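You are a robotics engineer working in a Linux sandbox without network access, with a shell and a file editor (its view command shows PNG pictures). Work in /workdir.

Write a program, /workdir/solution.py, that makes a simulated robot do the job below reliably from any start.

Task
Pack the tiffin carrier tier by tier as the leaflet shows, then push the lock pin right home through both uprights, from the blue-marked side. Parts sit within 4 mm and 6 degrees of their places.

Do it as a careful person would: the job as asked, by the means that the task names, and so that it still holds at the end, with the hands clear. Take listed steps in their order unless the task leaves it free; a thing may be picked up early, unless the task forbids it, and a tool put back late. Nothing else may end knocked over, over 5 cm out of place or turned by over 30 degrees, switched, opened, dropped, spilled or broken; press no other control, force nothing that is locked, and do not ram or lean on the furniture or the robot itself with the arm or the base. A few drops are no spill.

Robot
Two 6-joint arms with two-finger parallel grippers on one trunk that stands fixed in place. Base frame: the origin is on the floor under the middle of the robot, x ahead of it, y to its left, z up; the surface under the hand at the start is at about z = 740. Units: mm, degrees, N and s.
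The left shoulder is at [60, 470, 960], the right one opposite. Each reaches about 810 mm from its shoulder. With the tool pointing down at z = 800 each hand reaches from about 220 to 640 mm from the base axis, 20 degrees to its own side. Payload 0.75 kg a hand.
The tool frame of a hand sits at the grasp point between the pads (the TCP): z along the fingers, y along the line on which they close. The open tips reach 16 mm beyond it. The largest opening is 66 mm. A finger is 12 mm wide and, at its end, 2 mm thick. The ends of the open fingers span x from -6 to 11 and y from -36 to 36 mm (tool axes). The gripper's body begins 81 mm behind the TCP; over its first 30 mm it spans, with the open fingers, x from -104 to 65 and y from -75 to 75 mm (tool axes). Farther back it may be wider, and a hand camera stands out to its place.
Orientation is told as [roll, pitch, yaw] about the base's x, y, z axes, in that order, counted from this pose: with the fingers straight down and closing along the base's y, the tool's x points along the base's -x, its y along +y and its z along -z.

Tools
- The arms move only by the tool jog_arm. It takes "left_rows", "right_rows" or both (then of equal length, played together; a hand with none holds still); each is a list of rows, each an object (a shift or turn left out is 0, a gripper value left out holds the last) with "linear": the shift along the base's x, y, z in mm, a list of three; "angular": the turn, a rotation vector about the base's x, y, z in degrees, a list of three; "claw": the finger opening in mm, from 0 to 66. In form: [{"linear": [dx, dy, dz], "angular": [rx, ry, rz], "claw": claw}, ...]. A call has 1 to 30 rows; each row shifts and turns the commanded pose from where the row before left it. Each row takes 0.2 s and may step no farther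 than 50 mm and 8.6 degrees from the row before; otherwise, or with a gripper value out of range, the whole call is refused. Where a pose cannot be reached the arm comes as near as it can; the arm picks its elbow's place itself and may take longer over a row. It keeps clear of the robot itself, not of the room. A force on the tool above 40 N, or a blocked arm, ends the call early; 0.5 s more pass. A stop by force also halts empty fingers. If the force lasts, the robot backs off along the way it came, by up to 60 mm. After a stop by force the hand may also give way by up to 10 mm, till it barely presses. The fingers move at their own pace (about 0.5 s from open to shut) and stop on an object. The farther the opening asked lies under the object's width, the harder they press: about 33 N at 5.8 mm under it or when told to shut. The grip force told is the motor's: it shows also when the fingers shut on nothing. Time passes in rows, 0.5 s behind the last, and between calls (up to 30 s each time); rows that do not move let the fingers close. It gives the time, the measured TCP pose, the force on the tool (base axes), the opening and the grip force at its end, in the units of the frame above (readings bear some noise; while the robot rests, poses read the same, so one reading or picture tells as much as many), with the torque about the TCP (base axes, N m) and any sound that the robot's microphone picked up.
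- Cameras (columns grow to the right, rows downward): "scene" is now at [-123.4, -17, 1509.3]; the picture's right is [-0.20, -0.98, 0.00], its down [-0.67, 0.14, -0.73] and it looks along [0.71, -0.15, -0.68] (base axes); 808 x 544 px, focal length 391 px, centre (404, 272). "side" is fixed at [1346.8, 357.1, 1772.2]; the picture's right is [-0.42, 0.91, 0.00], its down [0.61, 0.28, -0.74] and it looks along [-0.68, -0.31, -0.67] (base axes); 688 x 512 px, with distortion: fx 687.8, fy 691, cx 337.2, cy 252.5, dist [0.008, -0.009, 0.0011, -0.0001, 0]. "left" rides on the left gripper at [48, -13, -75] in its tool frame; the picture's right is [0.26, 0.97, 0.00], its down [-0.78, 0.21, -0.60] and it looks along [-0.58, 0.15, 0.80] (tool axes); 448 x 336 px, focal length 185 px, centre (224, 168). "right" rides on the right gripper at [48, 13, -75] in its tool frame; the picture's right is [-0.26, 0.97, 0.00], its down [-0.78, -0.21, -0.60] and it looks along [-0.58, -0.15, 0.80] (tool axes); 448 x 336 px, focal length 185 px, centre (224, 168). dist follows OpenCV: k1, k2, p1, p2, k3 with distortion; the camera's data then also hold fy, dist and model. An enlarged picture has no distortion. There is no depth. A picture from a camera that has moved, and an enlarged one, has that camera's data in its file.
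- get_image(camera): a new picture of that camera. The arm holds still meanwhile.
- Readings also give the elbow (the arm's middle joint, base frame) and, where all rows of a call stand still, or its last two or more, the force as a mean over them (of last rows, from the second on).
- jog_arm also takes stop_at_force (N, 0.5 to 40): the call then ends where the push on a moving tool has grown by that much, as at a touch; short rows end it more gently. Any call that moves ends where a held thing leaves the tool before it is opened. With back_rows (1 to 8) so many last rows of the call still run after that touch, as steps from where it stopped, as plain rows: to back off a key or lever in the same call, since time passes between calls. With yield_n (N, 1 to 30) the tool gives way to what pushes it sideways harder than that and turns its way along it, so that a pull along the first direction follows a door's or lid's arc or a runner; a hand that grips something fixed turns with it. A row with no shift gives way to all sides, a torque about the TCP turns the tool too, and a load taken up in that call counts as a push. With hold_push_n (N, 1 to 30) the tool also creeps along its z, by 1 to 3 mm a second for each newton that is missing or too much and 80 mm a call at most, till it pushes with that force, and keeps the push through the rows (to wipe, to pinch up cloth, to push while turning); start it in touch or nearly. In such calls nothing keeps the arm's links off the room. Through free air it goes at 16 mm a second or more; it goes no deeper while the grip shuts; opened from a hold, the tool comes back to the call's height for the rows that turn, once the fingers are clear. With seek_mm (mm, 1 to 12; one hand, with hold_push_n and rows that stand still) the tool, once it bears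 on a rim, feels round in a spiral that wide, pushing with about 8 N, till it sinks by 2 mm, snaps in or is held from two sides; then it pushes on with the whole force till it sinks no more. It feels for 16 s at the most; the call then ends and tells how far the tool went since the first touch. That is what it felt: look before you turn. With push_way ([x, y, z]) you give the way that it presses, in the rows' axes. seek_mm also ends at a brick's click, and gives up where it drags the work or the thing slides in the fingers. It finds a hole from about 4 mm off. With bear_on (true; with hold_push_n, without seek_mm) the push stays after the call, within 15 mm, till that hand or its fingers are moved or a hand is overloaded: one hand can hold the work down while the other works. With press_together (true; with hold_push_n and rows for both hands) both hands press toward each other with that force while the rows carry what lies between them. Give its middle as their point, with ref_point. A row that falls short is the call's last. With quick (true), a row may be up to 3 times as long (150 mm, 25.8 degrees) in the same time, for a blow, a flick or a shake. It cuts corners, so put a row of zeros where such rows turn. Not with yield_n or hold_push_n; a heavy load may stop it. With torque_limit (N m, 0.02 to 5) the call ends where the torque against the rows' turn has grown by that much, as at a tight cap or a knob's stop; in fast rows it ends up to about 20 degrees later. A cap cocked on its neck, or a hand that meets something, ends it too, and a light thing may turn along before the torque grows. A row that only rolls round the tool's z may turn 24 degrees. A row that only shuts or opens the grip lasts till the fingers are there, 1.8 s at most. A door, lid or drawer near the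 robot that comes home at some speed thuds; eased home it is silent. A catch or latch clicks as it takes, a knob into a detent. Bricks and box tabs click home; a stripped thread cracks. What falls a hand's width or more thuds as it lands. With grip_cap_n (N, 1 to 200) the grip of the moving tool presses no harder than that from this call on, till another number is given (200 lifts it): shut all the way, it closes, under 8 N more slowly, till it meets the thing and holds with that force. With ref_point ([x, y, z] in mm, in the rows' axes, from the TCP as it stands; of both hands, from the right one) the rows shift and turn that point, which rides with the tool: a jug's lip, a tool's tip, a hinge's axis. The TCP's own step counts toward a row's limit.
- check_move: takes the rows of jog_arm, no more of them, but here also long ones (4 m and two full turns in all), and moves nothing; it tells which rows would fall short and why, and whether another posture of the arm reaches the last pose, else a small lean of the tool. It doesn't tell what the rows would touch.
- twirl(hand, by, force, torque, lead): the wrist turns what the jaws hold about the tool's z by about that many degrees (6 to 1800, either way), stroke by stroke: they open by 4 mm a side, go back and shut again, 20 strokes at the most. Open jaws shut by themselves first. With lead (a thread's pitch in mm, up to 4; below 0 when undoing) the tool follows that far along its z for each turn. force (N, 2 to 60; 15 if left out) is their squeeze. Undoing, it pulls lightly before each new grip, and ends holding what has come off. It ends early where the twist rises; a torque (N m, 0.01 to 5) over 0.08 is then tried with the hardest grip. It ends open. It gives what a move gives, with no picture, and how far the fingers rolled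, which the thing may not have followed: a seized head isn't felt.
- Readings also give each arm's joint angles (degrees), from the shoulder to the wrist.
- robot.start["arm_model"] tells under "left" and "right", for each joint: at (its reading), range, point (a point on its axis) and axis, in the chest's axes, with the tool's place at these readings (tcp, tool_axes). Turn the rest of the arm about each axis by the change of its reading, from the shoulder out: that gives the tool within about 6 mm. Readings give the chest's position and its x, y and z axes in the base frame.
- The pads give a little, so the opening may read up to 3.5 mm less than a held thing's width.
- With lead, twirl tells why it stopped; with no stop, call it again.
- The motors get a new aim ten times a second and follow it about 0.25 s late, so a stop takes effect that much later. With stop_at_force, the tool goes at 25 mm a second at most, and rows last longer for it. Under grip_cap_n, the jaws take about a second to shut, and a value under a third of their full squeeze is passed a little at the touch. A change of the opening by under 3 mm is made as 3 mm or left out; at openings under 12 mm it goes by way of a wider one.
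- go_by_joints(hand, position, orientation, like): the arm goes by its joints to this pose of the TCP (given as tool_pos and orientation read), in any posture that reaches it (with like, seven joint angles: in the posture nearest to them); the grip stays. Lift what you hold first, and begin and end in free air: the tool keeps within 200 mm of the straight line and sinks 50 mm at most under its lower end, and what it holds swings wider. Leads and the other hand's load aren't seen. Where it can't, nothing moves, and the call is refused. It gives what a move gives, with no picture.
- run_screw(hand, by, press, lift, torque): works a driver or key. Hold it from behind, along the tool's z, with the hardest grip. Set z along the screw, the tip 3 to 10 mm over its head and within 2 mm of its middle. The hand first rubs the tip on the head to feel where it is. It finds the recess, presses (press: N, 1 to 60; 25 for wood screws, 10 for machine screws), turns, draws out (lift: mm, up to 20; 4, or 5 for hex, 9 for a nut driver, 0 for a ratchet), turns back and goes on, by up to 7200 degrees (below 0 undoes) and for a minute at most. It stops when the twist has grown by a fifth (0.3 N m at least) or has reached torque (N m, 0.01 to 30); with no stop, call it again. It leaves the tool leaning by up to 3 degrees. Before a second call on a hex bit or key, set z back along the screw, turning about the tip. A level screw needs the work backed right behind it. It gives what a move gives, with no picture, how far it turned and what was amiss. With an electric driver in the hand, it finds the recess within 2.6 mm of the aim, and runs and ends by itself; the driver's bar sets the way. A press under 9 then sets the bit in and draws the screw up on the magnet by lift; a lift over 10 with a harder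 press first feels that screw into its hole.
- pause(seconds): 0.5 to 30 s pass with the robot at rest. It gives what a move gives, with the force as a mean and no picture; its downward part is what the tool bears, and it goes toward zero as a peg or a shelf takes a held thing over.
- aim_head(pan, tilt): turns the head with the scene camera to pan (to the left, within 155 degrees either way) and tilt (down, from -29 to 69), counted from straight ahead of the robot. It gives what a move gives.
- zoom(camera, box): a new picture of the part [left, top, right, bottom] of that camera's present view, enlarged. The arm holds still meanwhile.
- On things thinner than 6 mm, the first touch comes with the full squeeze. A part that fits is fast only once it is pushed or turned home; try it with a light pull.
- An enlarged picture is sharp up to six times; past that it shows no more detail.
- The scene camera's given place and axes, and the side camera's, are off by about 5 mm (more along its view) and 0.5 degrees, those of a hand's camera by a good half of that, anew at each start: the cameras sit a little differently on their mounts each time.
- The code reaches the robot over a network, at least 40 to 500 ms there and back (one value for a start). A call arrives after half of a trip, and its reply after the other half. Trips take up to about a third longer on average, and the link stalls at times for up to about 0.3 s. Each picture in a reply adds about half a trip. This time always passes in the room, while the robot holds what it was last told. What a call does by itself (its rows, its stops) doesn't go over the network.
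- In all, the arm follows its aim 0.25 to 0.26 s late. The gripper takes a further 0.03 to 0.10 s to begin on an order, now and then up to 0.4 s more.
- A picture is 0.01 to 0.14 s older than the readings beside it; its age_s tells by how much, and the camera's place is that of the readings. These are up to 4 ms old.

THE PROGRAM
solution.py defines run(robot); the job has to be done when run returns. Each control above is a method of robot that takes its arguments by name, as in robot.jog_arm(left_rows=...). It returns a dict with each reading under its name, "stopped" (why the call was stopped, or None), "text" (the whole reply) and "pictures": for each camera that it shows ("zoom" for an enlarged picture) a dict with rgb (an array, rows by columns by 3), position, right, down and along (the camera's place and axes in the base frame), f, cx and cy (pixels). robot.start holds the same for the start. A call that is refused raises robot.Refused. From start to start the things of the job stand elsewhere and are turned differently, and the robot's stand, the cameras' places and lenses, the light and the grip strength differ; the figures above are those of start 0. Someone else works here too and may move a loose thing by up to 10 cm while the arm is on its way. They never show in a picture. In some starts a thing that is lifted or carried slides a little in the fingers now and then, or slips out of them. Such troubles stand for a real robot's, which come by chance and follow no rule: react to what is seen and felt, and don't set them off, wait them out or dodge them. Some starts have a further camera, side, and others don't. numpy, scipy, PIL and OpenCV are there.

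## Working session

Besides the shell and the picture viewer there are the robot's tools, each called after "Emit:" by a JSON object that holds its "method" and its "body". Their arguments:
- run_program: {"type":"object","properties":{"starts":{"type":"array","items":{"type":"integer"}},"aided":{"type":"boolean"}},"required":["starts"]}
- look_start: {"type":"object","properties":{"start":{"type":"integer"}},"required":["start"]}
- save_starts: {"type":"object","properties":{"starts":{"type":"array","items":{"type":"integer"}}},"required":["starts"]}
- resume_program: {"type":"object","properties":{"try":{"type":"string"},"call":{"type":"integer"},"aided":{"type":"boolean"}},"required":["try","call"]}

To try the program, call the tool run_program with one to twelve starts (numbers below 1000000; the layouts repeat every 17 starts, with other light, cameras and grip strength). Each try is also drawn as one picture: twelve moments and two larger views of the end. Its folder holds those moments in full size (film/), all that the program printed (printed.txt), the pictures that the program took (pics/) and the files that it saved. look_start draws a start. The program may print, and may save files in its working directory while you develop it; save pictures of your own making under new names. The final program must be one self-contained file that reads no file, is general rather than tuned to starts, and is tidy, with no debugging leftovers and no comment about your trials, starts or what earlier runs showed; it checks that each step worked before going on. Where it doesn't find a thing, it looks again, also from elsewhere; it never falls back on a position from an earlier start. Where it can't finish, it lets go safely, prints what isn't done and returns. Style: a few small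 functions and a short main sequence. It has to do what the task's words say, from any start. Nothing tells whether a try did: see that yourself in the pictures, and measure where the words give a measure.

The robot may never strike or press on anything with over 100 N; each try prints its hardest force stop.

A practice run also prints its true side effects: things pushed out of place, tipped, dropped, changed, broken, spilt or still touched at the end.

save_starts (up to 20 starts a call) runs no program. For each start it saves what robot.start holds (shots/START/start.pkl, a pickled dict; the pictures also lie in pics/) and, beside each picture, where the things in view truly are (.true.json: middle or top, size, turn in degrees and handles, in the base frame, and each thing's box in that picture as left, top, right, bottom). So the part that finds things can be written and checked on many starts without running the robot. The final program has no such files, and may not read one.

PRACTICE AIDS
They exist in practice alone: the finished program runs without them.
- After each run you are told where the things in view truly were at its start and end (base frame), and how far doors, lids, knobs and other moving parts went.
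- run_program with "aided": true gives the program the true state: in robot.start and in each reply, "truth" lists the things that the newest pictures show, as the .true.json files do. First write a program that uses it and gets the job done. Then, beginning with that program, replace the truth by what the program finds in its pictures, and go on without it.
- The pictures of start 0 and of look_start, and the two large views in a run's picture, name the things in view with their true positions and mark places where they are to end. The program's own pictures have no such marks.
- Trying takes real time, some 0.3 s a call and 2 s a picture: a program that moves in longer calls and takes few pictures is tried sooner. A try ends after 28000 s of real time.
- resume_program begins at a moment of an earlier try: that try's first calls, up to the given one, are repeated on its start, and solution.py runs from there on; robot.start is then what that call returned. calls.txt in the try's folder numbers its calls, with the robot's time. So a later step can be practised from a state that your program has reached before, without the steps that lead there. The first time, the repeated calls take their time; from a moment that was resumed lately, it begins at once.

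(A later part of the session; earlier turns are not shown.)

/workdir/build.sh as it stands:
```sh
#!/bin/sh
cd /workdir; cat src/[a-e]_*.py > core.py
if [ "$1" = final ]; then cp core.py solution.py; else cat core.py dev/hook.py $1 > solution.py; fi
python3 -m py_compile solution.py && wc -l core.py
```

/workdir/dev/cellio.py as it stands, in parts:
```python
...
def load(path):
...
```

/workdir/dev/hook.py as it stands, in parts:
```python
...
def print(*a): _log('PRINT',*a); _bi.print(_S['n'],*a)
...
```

Emit:
{"method": "run_program", "body": {"starts": [100,101,102,103,104,105,106,107,108,109,110,111], "aided": false}}

```text
start 100: the program ran to its end; ended at 1090 s after 616 calls; force stops 0; side effects: none; picture: runs/033_start100/film.png
truly, at the start (base frame, mm): tiffin frame middle [440.0, 72.0, 829.0], turned 88.0 degrees; green tier middle [333.0, 275.0, 773.0], turned 48.0 degrees; rice box middle [562.0, -82.0, 766.0], turned -173.0 degrees; rice box middle [554.0, -368.0, 765.0], turned 79.0 degrees; yellow tier middle [264.0, 469.0, 773.0], turned -83.0 degrees; chutney pot middle [358.0, -401.0, 757.0], turned 15.0 degrees; chutney pot middle [377.0, -184.0, 766.0], turned -90.0 degrees; chutney pot middle [377.0, -256.0, 766.0], turned -90.0 degrees; chutney pot middle [274.0, -350.0, 763.0], turned 86.0 degrees; red tier middle [470.0, 429.0, 773.0], turned 48.0 degrees; curry box middle [454.0, -151.0, 766.0], turned -90.0 degrees; curry box middle [454.0, -289.0, 766.0], turned -90.0 degrees; tiffin lid middle [479.0, 283.0, 762.0], turned -87.0 degrees; lock pin middle [313.0, -222.0, 761.0], turned 93.0 degrees; tier board middle [402.0, 352.0, 744.0], turned -87.0 degrees; pot board middle [425.0, -220.0,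 750.0], turned -90.0 degrees
truly, at the end (base frame, mm): tiffin frame middle [308.0, 3.0, 829.0], turned -105.0 degrees; green tier middle [309.0, 4.0, 768.0], turned -105.0 degrees; rice box middle [280.0, 12.0, 767.0], turned 74.0 degrees; rice box middle [336.0, -5.0, 767.0], turned -105.0 degrees; yellow tier middle [308.0, 4.0, 811.0], turned 75.0 degrees; chutney pot middle [326.0, -25.0, 810.0], turned -116.0 degrees; chutney pot middle [340.0, 20.0, 810.0], turned -89.0 degrees; chutney pot middle [291.0, 34.0, 810.0], turned -29.0 degrees; chutney pot middle [278.0, -15.0, 810.0], turned 103.0 degrees; red tier middle [309.0, 4.0, 854.0], turned -105.0 degrees; curry box middle [337.0, -5.0, 853.0], turned -105.0 degrees; curry box middle [280.0, 11.0, 853.0], turned 74.0 degrees; tiffin lid middle [308.0, 3.0, 886.0], turned -72.0 degrees; lock pin middle [307.0, -2.0, 903.0], turned -134.0 degrees
The carrier is packed and locked.

start 101: the program ran to its end; ended at 1467 s after 689 calls; force stops 0; side effects: none; picture: runs/033_start101/film.png
truly, at the start (base frame, mm): tiffin frame middle [475.0, -98.0, 829.0], turned 83.0 degrees; green tier middle [373.0, 143.0, 773.0], turned 41.0 degrees; rice box middle [559.0, -283.0, 766.0], turned -47.0 degrees; rice box middle [494.0, -418.0, 766.0], turned -161.0 degrees; yellow tier middle [382.0, 289.0, 773.0], turned -49.0 degrees; chutney pot middle [350.0, -21.0, 757.0], turned 34.0 degrees; chutney pot middle [366.0, -315.0, 766.0], turned -155.0 degrees; chutney pot middle [389.0, -413.0, 766.0], turned 12.0 degrees; chutney pot middle [720.0, -376.0, 757.0], turned 79.0 degrees; red tier middle [528.0, 279.0, 773.0], turned 41.0 degrees; curry box middle [454.0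, -301.0, 766.0], turned -90.0 degrees; curry box middle [609.0, -576.0, 757.0], turned -156.0 degrees; tiffin lid middle [519.0, 133.0, 762.0], turned -94.0 degrees; lock pin middle [313.0, -372.0, 761.0], turned 90.0 degrees; tier board middle [450.0, 211.0, 744.0], turned -94.0 degrees; pot board middle [425.0, -370.0, 750.0], turned -90.0 degrees
truly, at the end (base frame, mm): tiffin frame middle [309.0, -57.0, 829.0], turned -90.0 degrees; green tier middle [310.0, -57.0, 768.0], turned -89.0 degrees; rice box middle [281.0, -58.0, 767.0], turned 92.0 degrees; rice box middle [338.0, -56.0, 767.0], turned -90.0 degrees; yellow tier middle [309.0, -57.0, 811.0], turned -90.0 degrees; chutney pot middle [285.0, -81.0, 810.0], turned 68.0 degrees; chutney pot middle [285.0, -33.0, 810.0], turned -49.0 degrees; chutney pot middle [333.0, -34.0, 810.0], turned -19.0 degrees; chutney pot middle [334.0, -82.0, 810.0], turned 20.0 degrees; red tier middle [310.0, -57.0, 854.0], turned -89.0 degrees; curry box middle [340.0, -57.0, 853.0], turned -89.0 degrees; curry box middle [280.0, -58.0, 853.0], turned 91.0 degrees; tiffin lid middle [310.0, -58.0, 886.0], turned -108.0 degrees; lock pin middle [310.0, -63.0, 903.0], turned -117.0 degrees
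Looking again: the right arm was stopped: stopped in row 12 (right hand): the held thing left the tool; the commanded pose is now the measured one
Looking again: the chutney pot is not under the hand
The carrier is packed and locked.

start 102: the program ran to its end; ended at 1125 s after 625 calls; force stops 0; side effects: none; picture: runs/033_start102/film.png
truly, at the start (base frame, mm): tiffin frame middle [528.0, -103.0, 829.0], turned -121.0 degrees; green tier middle [397.0, 118.0, 773.0], turned 47.0 degrees; rice box middle [398.0, -572.0, 757.0], turned -169.0 degrees; rice box middle [584.0, -439.0, 766.0], turned -90.0 degrees; yellow tier middle [392.0, 264.0, 773.0], turned -43.0 degrees; chutney pot middle [352.0, -58.0, 757.0], turned 2.0 degrees; chutney pot middle [429.0, -345.0, 766.0], turned 83.0 degrees; chutney pot middle [427.0, -406.0, 766.0], turned -90.0 degrees; chutney pot middle [354.0, -163.0, 757.0], turned -118.0 degrees; red tier middle [538.0, 269.0, 773.0], turned 47.0 degrees; curry box middle [548.0, -328.0, 766.0], turned 169.0 degrees; curry box middle [504.0, -439.0, 766.0], turned -90.0 degrees; tiffin lid middle [609.0, 77.0, 762.0], turned -172.0 degrees; lock pin middle [363.0, -372.0, 761.0], turned 93.0 degrees; pot board middle [475.0, -370.0, 750.0], turned -90.0 degrees; tier board middle [468.0, 194.0, 744.0], turned -88.0 degrees
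truly, at the end (base frame, mm): tiffin frame middle [362.0, -34.0, 829.0], turned -120.0 degrees; green tier middle [362.0, -34.0, 768.0], turned 60.0 degrees; rice box middle [337.0, -19.0, 767.0], turned 60.0 degrees; rice box middle [387.0, -48.0, 767.0], turned -120.0 degrees; yellow tier middle [363.0, -34.0, 811.0], turned -119.0 degrees; chutney pot middle [330.0, -43.0, 810.0], turned -161.0 degrees; chutney pot middle [396.0, -23.0, 810.0], turned 99.0 degrees; chutney pot middle [372.0, -66.0, 810.0], turned 167.0 degrees; chutney pot middle [354.0, -2.0, 810.0], turned -71.0 degrees; red tier middle [363.0, -34.0, 854.0], turned 60.0 degrees; curry box middle [338.0, -19.0, 853.0], turned 60.0 degrees; curry box middle [388.0, -50.0, 853.0], turned -120.0 degrees; tiffin lid middle [362.0, -34.0, 886.0], turned 159.0 degrees; lock pin middle [359.0, -38.0, 903.0], turned -149.0 degrees
The carrier is packed and locked.

start 103: the program ran to its end; ended at 1448 s after 692 calls; force stops 0; side effects: none; picture: runs/033_start103/film.png
truly, at the start (base frame, mm): tiffin frame middle [535.0, 14.0, 829.0], turned -37.0 degrees; green tier middle [461.0, 228.0, 773.0], turned 48.0 degrees; rice box middle [667.0, -165.0, 766.0], turned 72.0 degrees; rice box middle [675.0, -396.0, 764.0], turned -34.0 degrees; yellow tier middle [455.0, 373.0, 773.0], turned -42.0 degrees; chutney pot middle [526.0, -484.0, 757.0], turned -173.0 degrees; chutney pot middle [477.0, -234.0, 766.0], turned -90.0 degrees; chutney pot middle [477.0, -306.0, 766.0], turned -90.0 degrees; chutney pot middle [677.0, -289.0, 763.0], turned 92.0 degrees; red tier middle [600.0, 380.0, 773.0], turned 48.0 degrees; curry box middle [554.0, -201.0, 766.0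], turned -90.0 degrees; curry box middle [554.0, -339.0, 766.0], turned -90.0 degrees; tiffin lid middle [607.0, 234.0, 762.0], turned -87.0 degrees; lock pin middle [413.0, -272.0, 761.0], turned 91.0 degrees; tier board middle [531.0, 304.0, 744.0], turned -87.0 degrees
truly, at the end (base frame, mm): tiffin frame middle [401.0, -39.0, 829.0], turned -92.0 degrees; green tier middle [402.0, -39.0, 768.0], turned -92.0 degrees; rice box middle [432.0, -39.0, 767.0], turned -92.0 degrees; rice box middle [374.0, -41.0, 767.0], turned 89.0 degrees; yellow tier middle [402.0, -39.0, 811.0], turned -92.0 degrees; chutney pot middle [378.0, -14.0, 810.0], turned -54.0 degrees; chutney pot middle [426.0, -63.0, 810.0], turned 163.0 degrees; chutney pot middle [427.0, -16.0, 810.0], turned -62.0 degrees; chutney pot middle [377.0, -62.0, 810.0], turned 61.0 degrees; red tier middle [401.0, -39.0, 854.0], turned -92.0 degrees; curry box middle [430.0, -40.0, 853.0], turned -92.0 degrees; curry box middle [371.0, -37.0, 853.0], turned 88.0 degrees; tiffin lid middle [402.0, -39.0, 886.0], turned -119.0 degrees; lock pin middle [401.0, -44.0, 903.0], turned -116.0 degrees
Looking again: the chutney pot is not under the hand
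The carrier is packed and locked.

start 104: the program ran to its end; ended at 1100 s after 604 calls; force stops 0; side effects: none; picture: runs/033_start104/film.png
truly, at the start (base frame, mm): tiffin frame middle [487.0, -76.0, 829.0], turned -170.0 degrees; green tier middle [419.0, 157.0, 773.0], turned 161.0 degrees; rice box middle [580.0, -254.0, 766.0], turned -87.0 degrees; rice box middle [651.0, -510.0, 757.0], turned 26.0 degrees; yellow tier middle [397.0, 417.0, 770.0], turned 0.0 degrees; chutney pot middle [349.0, -90.0, 757.0], turned -45.0 degrees; chutney pot middle [425.0, -297.0, 766.0], turned -87.0 degrees; chutney pot middle [429.0, -368.0, 766.0], turned -87.0 degrees; chutney pot middle [623.0, -147.0, 757.0], turned 97.0 degrees; red tier middle [624.0, 279.0, 772.0], turned 173.0 degrees; curry box middle [500.0, -259.0, 766.0], turned -87.0 degrees; curry box middle [395.0, -506.0, 761.0], turned -155.0 degrees; tiffin lid middle [590.0, 140.0, 762.0], turned -90.0 degrees; lock pin middle [363.0, -338.0, 761.0], turned 95.0 degrees; tier board middle [471.0, 234.0, 744.0], turned -97.0 degrees; pot board middle [475.0, -330.0, 750.0], turned -87.0 degrees
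truly, at the end (base frame, mm): tiffin frame middle [353.0, -31.0, 829.0], turned -120.0 degrees; green tier middle [353.0, -31.0, 768.0], turned -120.0 degrees; rice box middle [378.0, -45.0, 767.0], turned -120.0 degrees; rice box middle [328.0, -17.0, 767.0], turned 60.0 degrees; yellow tier middle [353.0, -31.0, 811.0], turned -120.0 degrees; chutney pot middle [362.0, -64.0, 810.0], turned 0.0 degrees; chutney pot middle [388.0, -22.0, 810.0], turned -72.0 degrees; chutney pot middle [344.0, 2.0, 810.0], turned -12.0 degrees; chutney pot middle [320.0, -40.0, 810.0], turned -98.0 degrees; red tier middle [354.0, -31.0, 854.0], turned 60.0 degrees; curry box middle [378.0, -45.0, 853.0], turned -121.0 degrees; curry box middle [329.0, -16.0, 853.0], turned 60.0 degrees; tiffin lid middle [355.0, -30.0, 886.0], turned -121.0 degrees; lock pin middle [350.0, -35.0, 903.0], turned 171.0 degrees
The carrier is packed and locked.

start 105: the program ran to its end; ended at 1474 s after 671 calls; force stops 0; side effects: none; picture: runs/033_start105/film.png
truly, at the start (base frame, mm): tiffin frame middle [490.0, -77.0, 829.0], turned 11.0 degrees; green tier middle [452.0, 177.0, 773.0], turned 47.0 degrees; rice box middle [634.0, -54.0, 757.0], turned 85.0 degrees; rice box middle [655.0, -413.0, 762.0], turned -174.0 degrees; yellow tier middle [446.0, 323.0, 773.0], turned -43.0 degrees; chutney pot middle [631.0, -324.0, 762.0], turned -22.0 degrees; chutney pot middle [427.0, -284.0, 766.0], turned -90.0 degrees; chutney pot middle [440.0, -344.0, 766.0], turned -2.0 degrees; chutney pot middle [665.0, -219.0, 757.0], turned 62.0 degrees; red tier middle [592.0, 329.0, 773.0], turned 47.0 degrees; curry box middle [504.0, -251.0, 766.0],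 turned -90.0 degrees; curry box middle [464.0, -516.0, 757.0], turned -28.0 degrees; tiffin lid middle [598.0, 182.0, 762.0], turned -88.0 degrees; lock pin middle [363.0, -322.0, 761.0], turned 91.0 degrees; pot board middle [475.0, -320.0, 750.0], turned -90.0 degrees; tier board middle [522.0, 253.0, 744.0], turned -88.0 degrees
truly, at the end (base frame, mm): tiffin frame middle [355.0, -53.0, 829.0], turned -90.0 degrees; green tier middle [355.0, -52.0, 768.0], turned -90.0 degrees; rice box middle [383.0, -52.0, 767.0], turned -90.0 degrees; rice box middle [327.0, -53.0, 767.0], turned 90.0 degrees; yellow tier middle [355.0, -53.0, 811.0], turned -90.0 degrees; chutney pot middle [380.0, -76.0, 810.0], turned -78.0 degrees; chutney pot middle [380.0, -29.0, 810.0], turned -59.0 degrees; chutney pot middle [332.0, -30.0, 810.0], turned 88.0 degrees; chutney pot middle [331.0, -78.0, 810.0], turned -27.0 degrees; red tier middle [356.0, -53.0, 854.0], turned -90.0 degrees; curry box middle [385.0, -52.0, 853.0], turned -89.0 degrees; curry box middle [327.0, -54.0, 853.0], turned 91.0 degrees; tiffin lid middle [355.0, -53.0, 886.0], turned -133.0 degrees; lock pin middle [356.0, -59.0, 903.0], turned -118.0 degrees
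Looking again: the chutney pot is not under the hand
The carrier is packed and locked.

start 106: the program ran to its end; ended at 1384 s after 673 calls; force stops 0; side effects: none; picture: runs/033_start106/film.png
truly, at the start (base frame, mm): tiffin frame middle [405.0, 74.0, 829.0], turned -103.0 degrees; green tier middle [304.0, 262.0, 772.0], turned -85.0 degrees; rice box middle [581.0, 95.0, 757.0], turned 94.0 degrees; rice box middle [531.0, -347.0, 761.0], turned -123.0 degrees; yellow tier middle [352.0, 483.0, 773.0], turned -45.0 degrees; chutney pot middle [283.0, 15.0, 757.0], turned -102.0 degrees; chutney pot middle [367.0, -111.0, 766.0], turned -137.0 degrees; chutney pot middle [399.0, -209.0, 766.0], turned 36.0 degrees; chutney pot middle [666.0, -265.0, 757.0], turned 12.0 degrees; red tier middle [498.0, 483.0, 773.0], turned 45.0 degrees; curry box middle [454.0, -101.0, 766.0], turned -90.0 degrees; curry box middle [370.0, -391.0, 757.0], turned -166.0 degrees; tiffin lid middle [498.0, 337.0, 762.0], turned -90.0 degrees; lock pin middle [313.0, -172.0, 761.0], turned 92.0 degrees; tier board middle [425.0, 410.0, 744.0], turned -90.0 degrees; pot board middle [425.0, -170.0, 750.0], turned -90.0 degrees
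truly, at the end (base frame, mm): tiffin frame middle [299.0, 49.0, 829.0], turned -89.0 degrees; green tier middle [299.0, 50.0, 768.0], turned -89.0 degrees; rice box middle [328.0, 50.0, 767.0], turned -89.0 degrees; rice box middle [269.0, 49.0, 767.0], turned 91.0 degrees; yellow tier middle [299.0, 49.0, 811.0], turned -89.0 degrees; chutney pot middle [324.0, 26.0, 810.0], turned -102.0 degrees; chutney pot middle [275.0, 73.0, 810.0], turned -61.0 degrees; chutney pot middle [323.0, 73.0, 810.0], turned 65.0 degrees; chutney pot middle [275.0, 26.0, 810.0], turned -81.0 degrees; red tier middle [299.0, 50.0, 854.0], turned -88.0 degrees; curry box middle [329.0, 52.0, 853.0], turned -89.0 degrees; curry box middle [270.0, 48.0, 853.0], turned 91.0 degrees; tiffin lid middle [298.0, 49.0, 886.0], turned -134.0 degrees; lock pin middle [299.0, 44.0, 903.0], turned -120.0 degrees
The carrier is packed and locked.

start 107: the program ran to its end; ended at 1313 s after 729 calls; force stops 0; side effects: none; picture: runs/033_start107/film.png
truly, at the start (base frame, mm): tiffin frame middle [457.0, 74.0, 829.0], turned -19.0 degrees; green tier middle [360.0, 295.0, 773.0], turned 42.0 degrees; rice box middle [623.0, 106.0, 757.0], turned -74.0 degrees; rice box middle [689.0, -343.0, 757.0], turned 141.0 degrees; yellow tier middle [368.0, 440.0, 773.0], turned -48.0 degrees; chutney pot middle [316.0, -75.0, 757.0], turned -37.0 degrees; chutney pot middle [435.0, -169.0, 766.0], turned -88.0 degrees; chutney pot middle [437.0, -240.0, 766.0], turned -88.0 degrees; chutney pot middle [490.0, -448.0, 757.0], turned 171.0 degrees; red tier middle [514.0, 432.0, 773.0], turned 42.0 degrees; curry box middle [512.0, -133.0, 766.0], turned -89.0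 degrees; curry box middle [528.0, -327.0, 766.0], turned 66.0 degrees; tiffin lid middle [506.0, 286.0, 762.0], turned -93.0 degrees; lock pin middle [372.0, -208.0, 761.0], turned 94.0 degrees; tier board middle [437.0, 363.0, 744.0], turned -93.0 degrees; pot board middle [484.0, -203.0, 750.0], turned -88.0 degrees
truly, at the end (base frame, mm): tiffin frame middle [348.0, 6.0, 829.0], turned -119.0 degrees; green tier middle [349.0, 6.0, 768.0], turned -119.0 degrees; rice box middle [375.0, -8.0, 767.0], turned -118.0 degrees; rice box middle [324.0, 20.0, 767.0], turned 61.0 degrees; yellow tier middle [348.0, 5.0, 811.0], turned -118.0 degrees; chutney pot middle [358.0, -26.0, 810.0], turned -96.0 degrees; chutney pot middle [315.0, -3.0, 810.0], turned 78.0 degrees; chutney pot middle [383.0, 16.0, 810.0], turned -86.0 degrees; chutney pot middle [338.0, 39.0, 810.0], turned -99.0 degrees; red tier middle [349.0, 6.0, 854.0], turned -119.0 degrees; curry box middle [375.0, -7.0, 853.0], turned -119.0 degrees; curry box middle [324.0, 20.0, 853.0], turned 61.0 degrees; tiffin lid middle [350.0, 6.0, 886.0], turned -122.0 degrees; lock pin middle [347.0, 1.0, 903.0], turned -88.0 degrees
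Looking again: the chutney pot is not seated
The carrier is packed and locked.

start 108: the program ran to its end; ended at 1095 s after 619 calls; force stops 0; side effects: none; picture: runs/033_start108/film.png
truly, at the start (base frame, mm): tiffin frame middle [512.0, 30.0, 829.0], turned 62.0 degrees; green tier middle [347.0, 286.0, 773.0], turned 42.0 degrees; rice box middle [534.0, -151.0, 766.0], turned -90.0 degrees; rice box middle [636.0, -326.0, 757.0], turned 0.0 degrees; yellow tier middle [355.0, 431.0, 773.0], turned -48.0 degrees; chutney pot middle [346.0, -71.0, 762.0], turned 166.0 degrees; chutney pot middle [377.0, -184.0, 766.0], turned -90.0 degrees; chutney pot middle [377.0, -256.0, 766.0], turned -90.0 degrees; chutney pot middle [403.0, -426.0, 757.0], turned 97.0 degrees; red tier middle [501.0, 423.0, 773.0], turned 42.0 degrees; curry box middle [454.0, -151.0, 766.0], turned -90.0 degrees; curry box middle [508.0, -393.0, 763.0], turned 84.0 degrees; tiffin lid middle [542.0, 215.0, 762.0], turned -107.0 degrees; lock pin middle [313.0, -222.0, 761.0], turned 93.0 degrees; pot board middle [425.0, -220.0, 750.0], turned -90.0 degrees; tier board middle [424.0, 354.0, 744.0], turned -93.0 degrees
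truly, at the end (base frame, mm): tiffin frame middle [301.0, 33.0, 829.0], turned -105.0 degrees; green tier middle [301.0, 35.0, 768.0], turned -106.0 degrees; rice box middle [274.0, 43.0, 767.0], turned 76.0 degrees; rice box middle [331.0, 27.0, 767.0], turned -105.0 degrees; yellow tier middle [301.0, 34.0, 811.0], turned -105.0 degrees; chutney pot middle [272.0, 17.0, 810.0], turned -91.0 degrees; chutney pot middle [285.0, 63.0, 810.0], turned -31.0 degrees; chutney pot middle [332.0, 51.0, 810.0], turned -76.0 degrees; chutney pot middle [317.0, 4.0, 810.0], turned -25.0 degrees; red tier middle [302.0, 33.0, 854.0], turned -106.0 degrees; curry box middle [330.0, 26.0, 853.0], turned -106.0 degrees; curry box middle [274.0, 41.0, 853.0], turned 75.0 degrees; tiffin lid middle [302.0, 34.0, 886.0], turned -137.0 degrees; lock pin middle [301.0, 27.0, 903.0], turned 166.0 degrees
The carrier is packed and locked.

start 109: the program ran to its end; ended at 1122 s after 583 calls; force stops 0; side effects: none; picture: runs/033_start109/film.png
truly, at the start (base frame, mm): tiffin frame middle [547.0, -54.0, 829.0], turned 81.0 degrees; green tier middle [402.0, 187.0, 773.0], turned 45.0 degrees; rice box middle [632.0, -288.0, 764.0], turned -4.0 degrees; rice box middle [597.0, -379.0, 766.0], turned -25.0 degrees; yellow tier middle [402.0, 333.0, 773.0], turned -45.0 degrees; chutney pot middle [602.0, -176.0, 764.0], turned -120.0 degrees; chutney pot middle [427.0, -284.0, 766.0], turned -90.0 degrees; chutney pot middle [471.0, -351.0, 766.0], turned -155.0 degrees; chutney pot middle [377.0, -503.0, 757.0], turned 81.0 degrees; red tier middle [548.0, 333.0, 773.0], turned 45.0 degrees; curry box middle [504.0, -251.0, 766.0], turned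 -90.0 degrees; curry box middle [493.0, -502.0, 762.0], turned -87.0 degrees; tiffin lid middle [548.0, 187.0, 762.0], turned -90.0 degrees; lock pin middle [363.0, -322.0, 761.0], turned 87.0 degrees; pot board middle [475.0, -320.0, 750.0], turned -90.0 degrees; tier board middle [475.0, 260.0, 744.0], turned -90.0 degrees
truly, at the end (base frame, mm): tiffin frame middle [353.0, -67.0, 829.0], turned -120.0 degrees; green tier middle [354.0, -67.0, 768.0], turned -121.0 degrees; rice box middle [328.0, -53.0, 767.0], turned 59.0 degrees; rice box middle [379.0, -81.0, 767.0], turned -121.0 degrees; yellow tier middle [353.0, -67.0, 811.0], turned -121.0 degrees; chutney pot middle [320.0, -76.0, 810.0], turned 46.0 degrees; chutney pot middle [345.0, -34.0, 810.0], turned -30.0 degrees; chutney pot middle [387.0, -59.0, 810.0], turned -155.0 degrees; chutney pot middle [361.0, -100.0, 810.0], turned -54.0 degrees; red tier middle [353.0, -68.0, 854.0], turned -120.0 degrees; curry box middle [328.0, -53.0, 853.0], turned 60.0 degrees; curry box middle [379.0, -82.0, 853.0], turned -120.0 degrees; tiffin lid middle [354.0, -68.0, 886.0], turned -120.0 degrees; lock pin middle [350.0, -72.0, 903.0], turned 179.0 degrees
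The carrier is packed and locked.

start 110: the program ran to its end; ended at 1240 s after 748 calls; force stops 0; side effects: none; picture: runs/033_start110/film.png
truly, at the start (base frame, mm): tiffin frame middle [552.0, 31.0, 829.0], turned 98.0 degrees; green tier middle [393.0, 276.0, 773.0], turned 47.0 degrees; rice box middle [379.0, 33.0, 757.0], turned 50.0 degrees; rice box middle [608.0, -312.0, 766.0], turned -56.0 degrees; yellow tier middle [387.0, 422.0, 773.0], turned -43.0 degrees; chutney pot middle [298.0, -249.0, 757.0], turned -2.0 degrees; chutney pot middle [427.0, -184.0, 766.0], turned -90.0 degrees; chutney pot middle [465.0, -261.0, 766.0], turned -62.0 degrees; chutney pot middle [421.0, -418.0, 757.0], turned 4.0 degrees; red tier middle [533.0, 429.0, 773.0], turned 47.0 degrees; curry box middle [504.0, -151.0, 766.0], turned -90.0 degrees; curry box middle [532.0, -424.0, 757.0], turned 167.0 degrees; tiffin lid middle [539.0, 282.0, 762.0], turned -88.0 degrees; lock pin middle [363.0, -222.0, 761.0], turned 91.0 degrees; tier board middle [463.0, 353.0, 744.0], turned -88.0 degrees; pot board middle [475.0, -220.0, 750.0], turned -90.0 degrees
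truly, at the end (base frame, mm): tiffin frame middle [350.0, 0.0, 829.0], turned -119.0 degrees; green tier middle [351.0, 0.0, 768.0], turned -119.0 degrees; rice box middle [326.0, 14.0, 767.0], turned 61.0 degrees; rice box middle [376.0, -14.0, 767.0], turned -118.0 degrees; yellow tier middle [350.0, 0.0, 811.0], turned -119.0 degrees; chutney pot middle [317.0, -9.0, 810.0], turned -150.0 degrees; chutney pot middle [339.0, 31.0, 810.0], turned -1.0 degrees; chutney pot middle [359.0, -32.0, 810.0], turned -166.0 degrees; chutney pot middle [382.0, 9.0, 810.0], turned 35.0 degrees; red tier middle [349.0, 0.0, 854.0], turned -119.0 degrees; curry box middle [322.0, 14.0, 853.0], turned 61.0 degrees; curry box middle [374.0, -15.0, 853.0], turned -119.0 degrees; tiffin lid middle [350.0, 0.0, 886.0], turned -132.0 degrees; lock pin middle [348.0, -6.0, 903.0], turned -156.0 degrees
Looking again: the rice box is not under the hand
Looking again: the chutney pot is not seated
The carrier is packed and locked.

start 111: the program ran to its end; ended at 1284 s after 721 calls; force stops 0; side effects: none; picture: runs/033_start111/film.png
truly, at the start (base frame, mm): tiffin frame middle [453.0, -14.0, 829.0], turned 13.0 degrees; green tier middle [351.0, 189.0, 773.0], turned 43.0 degrees; rice box middle [563.0, -181.0, 766.0], turned 141.0 degrees; rice box middle [537.0, -369.0, 766.0], turned -87.0 degrees; yellow tier middle [355.0, 335.0, 773.0], turned -47.0 degrees; chutney pot middle [697.0, -396.0, 757.0], turned 24.0 degrees; chutney pot middle [375.0, -272.0, 766.0], turned -87.0 degrees; chutney pot middle [378.0, -344.0, 766.0], turned -87.0 degrees; chutney pot middle [378.0, -205.0, 766.0], turned 65.0 degrees; red tier middle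 [501.0, 331.0, 773.0], turned 43.0 degrees; curry box middle [450.0, -235.0, 766.0], turned -87.0 degrees; curry box middle [330.0, -503.0, 757.0], turned -175.0 degrees; tiffin lid middle [497.0, 184.0, 762.0], turned -92.0 degrees; lock pin middle [312.0, -313.0, 761.0], turned 95.0 degrees; tier board middle [426.0, 260.0, 744.0], turned -92.0 degrees; pot board middle [424.0, -305.0, 750.0], turned -87.0 degrees
truly, at the end (base frame, mm): tiffin frame middle [304.0, -57.0, 829.0], turned -90.0 degrees; green tier middle [304.0, -57.0, 768.0], turned -90.0 degrees; rice box middle [275.0, -58.0, 767.0], turned 90.0 degrees; rice box middle [334.0, -57.0, 767.0], turned -90.0 degrees; yellow tier middle [304.0, -56.0, 811.0], turned -91.0 degrees; chutney pot middle [279.0, -80.0, 810.0], turned -94.0 degrees; chutney pot middle [328.0, -32.0, 810.0], turned -57.0 degrees; chutney pot middle [328.0, -80.0, 810.0], turned -163.0 degrees; chutney pot middle [280.0, -31.0, 810.0], turned 157.0 degrees; red tier middle [305.0, -56.0, 854.0], turned -91.0 degrees; curry box middle [333.0, -56.0, 853.0], turned -90.0 degrees; curry box middle [275.0, -56.0, 853.0], turned 90.0 degrees; tiffin lid middle [303.0, -57.0, 886.0], turned -122.0 degrees; lock pin middle [305.0, -62.0, 903.0], turned -121.0 degrees
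Looking again: the chutney pot is not under the hand
Looking again: the chutney pot is not under the hand
Looking again: the chutney pot is not under the hand
Looking again: the chutney pot is not under the hand
The carrier is packed and locked.
```

```bash
cd /workdir && ls runs/033_start100 | grep -v -E "^(o|cell)[0-9]" | head; cat > dev/check.py <<'EOF'
import sys,numpy as np
# rows: start; then x y z yaw for frame, green, rice x2, yellow, pot x4, red, curry x2, lid, pin
N='frame green rice rice yellow pot pot pot pot red curry curry lid pin'.split()
Z=dict(green=768,rice=767,yellow=811,pot=810,red=854,curry=853,lid=886,pin=903)
for l in sys.stdin:
    if not l.strip(): continue
    s,r=l.split(':'); v=np.array([[float(x) for x in p.split()] for p in r.split(';')]); f=v[0]; a=np.radians(f[3]); R=np.array([[np.cos(a),np.sin(a)],[-np.sin(a),np.cos(a)]])
    worst=(0,''); wa=(0,'')
    for n,p in zip(N[1:],v[1:]):
        q=R@(p[:2]-f[:2]); d=(p[3]-f[3]+90)%180-90
        t={'rice':(0,29.2*np.sign(q[1])),'curry':(0,29.2*np.sign(q[1])),'pot':24*np.sign(q),'pin':(5.5,0)}.get(n,(0,0))
        e=np.linalg.norm(np.r_[q-t,p[2]-Z[n]]); worst=max(worst,(e,n))
        if n not in('pot','lid','pin'): wa=max(wa,(abs(d),n))
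        if n=='pin': pin=q
    print(s,'worst %.1f mm (%s), %.0f deg (%s); pin along %.1f'%(*worst,*wa,pin[0]))
EOF
python3 dev/check.py <<'EOF'
100:308 3 829 -105;309 4 768 -105;280 12 767 74;336 -5 767 -105;308 4 811 75;326 -25 810 0;340 20 810 0;291 34 810 0;278 -15 810 0;309 4 854 -105;337 -5 853 -105;280 11 853 74;308 3 886 0;307 -2 903 0
101:309 -57 829 -90;310 -57 768 -89;281 -58 767 92;338 -56 767 -90;309 -57 811 -90;285 -81 810 0;285 -33 810 0;333 -34 810 0;334 -82 810 0;310 -57 854 -89;340 -57 853 -89;280 -58 853 91;310 -58 886 0;310 -63 903 0
102:362 -34 829 -120;362 -34 768 60;337 -19 767 60;387 -48 767 -120;363 -34 811 -119;330 -43 810 0;396 -23 810 0;372 -66 810 0;354 -2 810 0;363 -34 854 60;338 -19 853 60;388 -50 853 -120;362 -34 886 0;359 -38 903 0
103:401 -39 829 -92;402 -39 768 -92;432 -39 767 -92;374 -41 767 89;402 -39 811 -92;378 -14 810 0;426 -63 810 0;427 -16 810 0;377 -62 810 0;401 -39 854 -92;430 -40 853 -92;371 -37 853 88;402 -39 886 0;401 -44 903 0
104:353 -31 829 -120;353 -31 768 -120;378 -45 767 -120;328 -17 767 60;353 -31 811 -120;362 -64 810 0;388 -22 810 0;344 2 810 0;320 -40 810 0;354 -31 854 60;378 -45 853 -121;329 -16 853 60;355 -30 886 0;350 -35 903 0
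105:355 -53 829 -90;355 -52 768 -90;383 -52 767 -90;327 -53 767 90;355 -53 811 -90;380 -76 810 0;380 -29 810 0;332 -30 810 0;331 -78 810 0;356 -53 854 -90;385 -52 853 -89;327 -54 853 91;355 -53 886 0;356 -59 903 0
106:299 49 829 -89;299 50 768 -89;328 50 767 -89;269 49 767 91;299 49 811 -89;324 26 810 0;275 73 810 0;323 73 810 0;275 26 810 0;299 50 854 -88;329 52 853 -89;270 48 853 91;298 49 886 0;299 44 903 0
107:348 6 829 -119;349 6 768 -119;375 -8 767 -118;324 20 767 61;348 5 811 -118;358 -26 810 0;315 -3 810 0;383 16 810 0;338 39 810 0;349 6 854 -119;375 -7 853 -119;324 20 853 61;350 6 886 0;347 1 903 0
108:301 33 829 -105;301 35 768 -106;274 43 767 76;331 27 767 -105;301 34 811 -105;272 17 810 0;285 63 810 0;332 51 810 0;317 4 810 0;302 33 854 -106;330 26 853 -106;274 41 853 75;302 34 886 0;301 27 903 0
109:353 -67 829 -120;354 -67 768 -121;328 -53 767 59;379 -81 767 -121;353 -67 811 -121;320 -76 810 0;345 -34 810 0;387 -59 810 0;361 -100 810 0;353 -68 854 -120;328 -53 853 60;379 -82 853 -120;354 -68 886 0;350 -72 903 0
110:350 0 829 -119;351 0 768 -119;326 14 767 61;376 -14 767 -118;350 0 811 -119;317 -9 810 0;339 31 810 0;359 -32 810 0;382 9 810 0;349 0 854 -119;322 14 853 61;374 -15 853 -119;350 0 886 0;348 -6 903 0
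111:304 -57 829 -90;304 -57 768 -90;275 -58 767 90;334 -57 767 -90;304 -56 811 -91;279 -80 810 0;328 -32 810 0;328 -80 810 0;280 -31 810 0;305 -56 854 -91;333 -56 853 -90;275 -56 853 90;303 -57 886 0;305 -62 903 0
EOF
```

```text
calls.txt
film
film.png
pics
printed.txt
solution.py
100 worst 2.6 mm (pot), 1 deg (rice); pin along 5.1
101 worst 1.8 mm (curry), 2 deg (rice); pin along 6.0
102 worst 2.5 mm (pot), 1 deg (yellow); pin along 5.0
103 worst 3.7 mm (rice), 1 deg (rice); pin along 5.0
104 worst 2.2 mm (lid), 1 deg (curry); pin along 5.0
105 worst 1.6 mm (rice), 1 deg (curry); pin along 6.0
106 worst 2.6 mm (curry), 1 deg (red); pin along 5.0
107 worst 2.5 mm (pot), 1 deg (yellow); pin along 4.9
108 worst 2.7 mm (rice), 1 deg (rice); pin along 5.8
109 worst 1.4 mm (pot), 1 deg (yellow); pin along 5.8
110 worst 2.5 mm (curry), 1 deg (rice); pin along 6.2
111 worst 2.0 mm (pot), 1 deg (yellow); pin along 5.0
```

View /workdir/runs/033_start111/film.png

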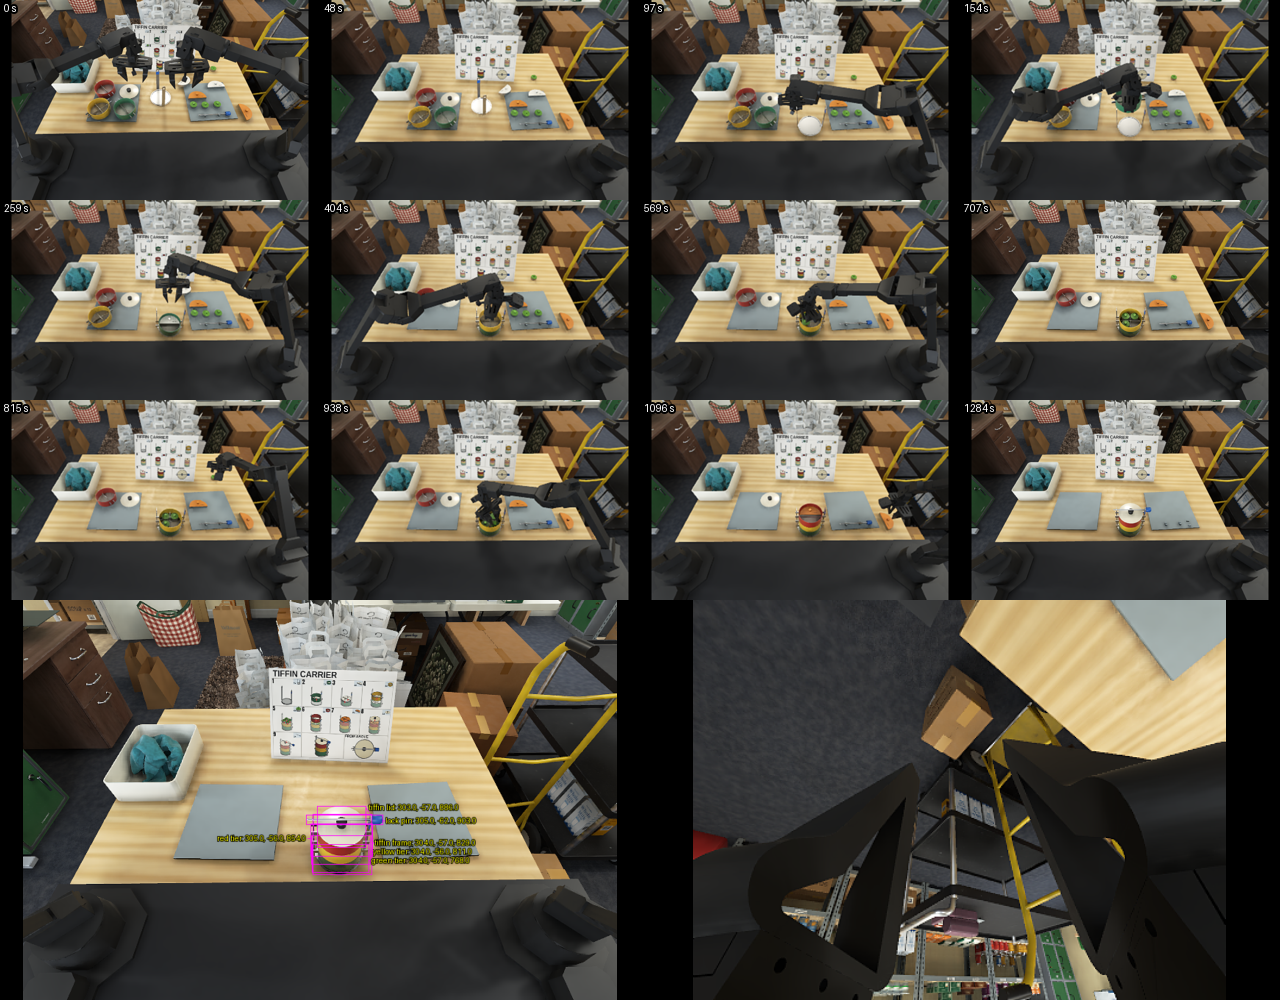

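```bash
cd /workdir && cp solution.py bak/solution_033.py && cp -r src bak/src_033 && ./build.sh
```

```text
1734 core.py
```

Emit:
{"method": "run_program", "body": {"starts": [103,111], "aided": true}}

```text
start 103: the program ran to its end; ended at 573 s after 329 calls; force stops 0; side effects: none; picture: runs/034_start103/film.png
truly, at the start (base frame, mm): tiffin frame middle [535.0, 14.0, 829.0], turned -37.0 degrees; green tier middle [461.0, 228.0, 773.0], turned 48.0 degrees; rice box middle [667.0, -165.0, 766.0], turned 72.0 degrees; rice box middle [675.0, -396.0, 764.0], turned -34.0 degrees; yellow tier middle [455.0, 373.0, 773.0], turned -42.0 degrees; chutney pot middle [526.0, -484.0, 757.0], turned -173.0 degrees; chutney pot middle [477.0, -234.0, 766.0], turned -90.0 degrees; chutney pot middle [477.0, -306.0, 766.0], turned -90.0 degrees; chutney pot middle [677.0, -289.0, 763.0], turned 92.0 degrees; red tier middle [600.0, 380.0, 773.0], turned 48.0 degrees; curry box middle [554.0, -201.0, 766.0], turned -90.0 degrees; curry box middle [554.0, -339.0, 766.0], turned -90.0 degrees; tiffin lid middle [607.0, 234.0, 762.0], turned -87.0 degrees; lock pin middle [413.0, -272.0, 761.0], turned 91.0 degrees; tier board middle [531.0, 304.0, 744.0], turned -87.0 degrees
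truly, at the end (base frame, mm): tiffin frame middle [401.0, -40.0, 829.0], turned -90.0 degrees; green tier middle [401.0, -39.0, 768.0], turned -91.0 degrees; rice box middle [755.0, -132.0, 757.0], turned 71.0 degrees; rice box middle [373.0, -38.0, 767.0], turned 89.0 degrees; yellow tier middle [455.0, 373.0, 773.0], turned -42.0 degrees; chutney pot middle [526.0, -484.0, 757.0], turned -173.0 degrees; chutney pot middle [477.0, -234.0, 766.0], turned -90.0 degrees; chutney pot middle [477.0, -306.0, 766.0], turned -90.0 degrees; chutney pot middle [677.0, -289.0, 763.0], turned 92.0 degrees; red tier middle [600.0, 380.0, 773.0], turned 48.0 degrees; curry box middle [554.0, -201.0, 766.0], turned -90.0 degrees; curry box middle [554.0, -339.0, 766.0], turned -90.0 degrees; tiffin lid middle [607.0, 234.0, 762.0], turned -87.0 degrees; lock pin middle [413.0, -272.0, 761.0], turned 90.0 degrees
210 Looking again: the rice box is not under the hand
225 Looking again: there is no way to pack the rice box
238 Looking again: there is no way to pack the rice box
251 Looking again: there is no way to pack the rice box
264 Looking again: there is no way to pack the rice box
277 Looking again: there is no way to pack the rice box
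290 Looking again: there is no way to pack the rice box
303 Looking again: there is no way to pack the rice box
316 Looking again: there is no way to pack the rice box
329 Looking again: there is no way to pack the rice box
329 Giving up: packing the rice box did not work out
329 Not packed: rice box, yellow tier, chutney pot, red tier, curry box, lid, lock pin

start 111: the program ran to its end; ended at 1019 s after 602 calls; force stops 0; side effects: none; picture: runs/034_start111/film.png
truly, at the start (base frame, mm): tiffin frame middle [453.0, -14.0, 829.0], turned 13.0 degrees; green tier middle [351.0, 189.0, 773.0], turned 43.0 degrees; rice box middle [563.0, -181.0, 766.0], turned 141.0 degrees; rice box middle [537.0, -369.0, 766.0], turned -87.0 degrees; yellow tier middle [355.0, 335.0, 773.0], turned -47.0 degrees; chutney pot middle [697.0, -396.0, 757.0], turned 24.0 degrees; chutney pot middle [375.0, -272.0, 766.0], turned -87.0 degrees; chutney pot middle [378.0, -344.0, 766.0], turned -87.0 degrees; chutney pot middle [378.0, -205.0, 766.0], turned 65.0 degrees; red tier middle [501.0, 331.0, 773.0], turned 43.0 degrees; curry box middle [450.0, -235.0, 766.0], turned -87.0 degrees; curry box middle [330.0, -503.0, 757.0], turned -175.0 degrees; tiffin lid middle [497.0, 184.0, 762.0], turned -92.0 degrees; lock pin middle [312.0, -313.0, 761.0], turned 95.0 degrees; tier board middle [426.0, 260.0, 744.0], turned -92.0 degrees; pot board middle [424.0, -305.0, 750.0], turned -87.0 degrees
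truly, at the end (base frame, mm): tiffin frame middle [296.0, -59.0, 829.0], turned -87.0 degrees; green tier middle [297.0, -60.0, 768.0], turned -87.0 degrees; rice box middle [268.0, -60.0, 767.0], turned 91.0 degrees; rice box middle [328.0, -59.0, 767.0], turned -89.0 degrees; yellow tier middle [297.0, -60.0, 811.0], turned -87.0 degrees; chutney pot middle [274.0, -85.0, 810.0], turned -108.0 degrees; chutney pot middle [321.0, -35.0, 810.0], turned -53.0 degrees; chutney pot middle [272.0, -37.0, 810.0], turned 6.0 degrees; chutney pot middle [322.0, -82.0, 810.0], turned -24.0 degrees; red tier middle [297.0, -59.0, 854.0], turned -87.0 degrees; curry box middle [326.0, -58.0, 853.0], turned -87.0 degrees; curry box middle [268.0, -61.0, 853.0], turned 94.0 degrees; tiffin lid middle [296.0, -59.0, 886.0], turned -119.0 degrees; lock pin middle [296.0, -65.0, 903.0], turned -177.0 degrees
356 Looking again: the chutney pot is not under the hand
602 The carrier is packed and locked.
```

```bash
cd /workdir && grep -n -E "rice box|PRINT" runs/034_start103/log.txt | sed -n '/^[0-9]*:20[0-9]/,/^[0-9]*:24/p' | cut -c1-200 | head -40; python3 - <<'EOF'
import pickle,glob
s=pickle.load(open(glob.glob('shots/*/start.pkl')[0],'rb'))
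for j in s['arm_model']['right']['joints'] if 'joints' in s['arm_model']['right'] else s['arm_model']['right']: print(j)
EOF
```

```text
305:200  375    scene/rice box None sc 0.00 n 0 d [ 0.  0. -0.  0.  0. -0.] err [-5.4 -0.3  0.7] h-0.0 l0.3/0
306:200  375 LET_GO rice box
311:203  383    right/rice box True sc 0.86 n 117 d [-0.5 -0.9  0.8 -0.1  0.1 -0. ] err [-5.  -0.5  0.1] h-0.1 l0.2/0
314:204  383    scene/rice box True sc 0.69 n 52 d [ 0.1  1.   1.3  0.2 -0.  -0.2] err [-5.1 -0.3  0.1] h-0.2 l0.1/0
315:204  383 SEATED rice box True [ 0.5 -0.9  0.1  0.1  0.1 -0.4] TRUE [([401.0, -40.0, 829.0], -90.0, 0, [740.0, 919.0]), ([373.0, -38.0, 767.0], 89.0, 0, [750.0, 784.0])]
316:204  383   choose rice box 1 None 
317:204  383   choose rice box 1 ('8.2', 'rice box', 'left', 'lean 47', 15, array([ 658.1, -165.5,  750.7]), array([422.2, -39.8, 750. ]), '-91', 'in') {'taking': False}
318:204  383   choose rice box 1 ('3.6', 'rice box', 'right', 'lean 0', 15, array([ 658.1, -165.5,  750.7]), array([422.2, -39.8, 750. ]), '-91', 'in') {'taking': False}
319:204  383   choose rice box 663 ('10.1', 'rice box', 'right', 'lean 42', 15, array([ 658.1, -165.5,  750.7]), array([ 418. , -458.9,  740. ]), '-180', 'table 3.6') 
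320:204  383 PLAN ('10.1', 'rice box', 'right', 'lean 42', 15, array([ 658.1, -165.5,  750.7]), array([ 418. , -458.9,  740. ]), '-180', 'table 3.6') cpu 1
321:204  383 PICK rice box
327:208  397    right/rice box True sc 0.62 n 164 d [ 0.5 -1.8 -0.2  0.  -0.  -0.2] err [-6.4  0.2  0.9] h0.2 l14.2/14
329:210  401    right/rice box False sc 0.10 0.10 0.06 n 28 d [-10.7 -11.7  38.6  18.2  22.8  -5.2] err [-94.4 -32.8   9.9] h1.2 l14.2/0
330:210  401 PRINT Looking again: the rice box is not under the hand
347:225  413    find scene rice box [ 728.6 -146.   745. ] x1 True sc 0.70 0.70 0.70 n 179 d [-0.1  0.5  0.4  0.  -0.   0. ] err [-11.5   1.2   5.1] h0.5 l0.0/0
349:225  413   choose rice box 1 None 
350:225  413   choose rice box 1 ('8.2', 'rice box', 'left', 'lean 47', 15, array([ 746.4, -131.8,  745.1]), array([422.2, -39.8, 750. ]), '-91', 'in') {'taking': False}
351:225  413   choose rice box 1 ('3.6', 'rice box', 'right', 'lean 0', 15, array([ 746.4, -131.8,  745.1]), array([422.2, -39.8, 750. ]), '-91', 'in') {'taking': False}
352:225  413   choose rice box 618 None 
354:225  413 PRINT Looking again: there is no way to pack the rice box
369:238  413    find scene rice box [ 728.3 -145.8  745. ] x1 True sc 0.70 0.70 0.70 n 179 d [-0.8 -2.4 -0.   0.  -0.   2.2] err [-11.4   1.2   5. ] h0.5 l0.0/0
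371:238  413   choose rice box 1 None 
372:238  413   choose rice box 1 ('8.2', 'rice box', 'left', 'lean 47', 15, array([ 746.5, -131.8,  745. ]), array([422.1, -39.8, 750. ]), '-91', 'in') {'taking': False}
373:238  413   choose rice box 1 ('3.6', 'rice box', 'right', 'lean 0', 15, array([ 746.5, -131.8,  745. ]), array([422.1, -39.8, 750. ]), '-91', 'in') {'taking': False}
374:238  413   choose rice box 621 None 
376:238  413 PRINT Looking again: there is no way to pack the rice box
391:251  413    find scene rice box [ 729.6 -146.9  745. ] x1 True sc 0.71 0.71 0.71 n 179 d [-0.2  1.3  1.1  0.   0.  -0. ] err [-11.8   1.3   5.2] h0.5 l0.0/0
393:251  413   choose rice box 1 None 
394:251  413   choose rice box 1 ('8.2', 'rice box', 'left', 'lean 47', 15, array([ 746.2, -131.7,  745.2]), array([422.1, -39.8, 750. ]), '-91', 'in') {'taking': False}
395:251  413   choose rice box 1 ('3.7', 'rice box', 'right', 'lean 0', 15, array([ 746.2, -131.7,  745.2]), array([422.1, -39.8, 750. ]), '-91', 'in') {'taking': False}
396:251  413   choose rice box 619 None 
398:251  413 PRINT Looking again: there is no way to pack the rice box
413:264  413    find scene rice box [ 726.5 -144.9  745. ] x1 True sc 0.70 0.70 0.70 n 179 d [-2.5  0.6  1.5 -0.3  8.  -6.4] err [-11.8   1.3   5.2] h0.5 l0.0/0
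415:264  413   choose rice box 1 None 
416:264  413   choose rice box 1 ('8.2', 'rice box', 'left', 'lean 47', 15, array([ 746.1, -131.7,  745.2]), array([422.1, -39.8, 750. ]), '-91', 'in') {'taking': False}
417:264  413   choose rice box 1 ('3.7', 'rice box', 'right', 'lean 0', 15, array([ 746.1, -131.7,  745.2]), array([422.1, -39.8, 750. ]), '-91', 'in') {'taking': False}
418:264  413   choose rice box 621 None 
420:264  413 PRINT Looking again: there is no way to pack the rice box
435:277  413    find scene rice box [ 729.  -145.7  745. ] x1 True sc 0.69 0.69 0.69 n 179 d [-0.   0.2  0.2  0.  -0.   0.1] err [-11.6   1.1   5. ] h0.6 l0.0/0
437:277  413   choose rice box 1 None 
at
range
point
axis
slides
tcp
tool_axes
```

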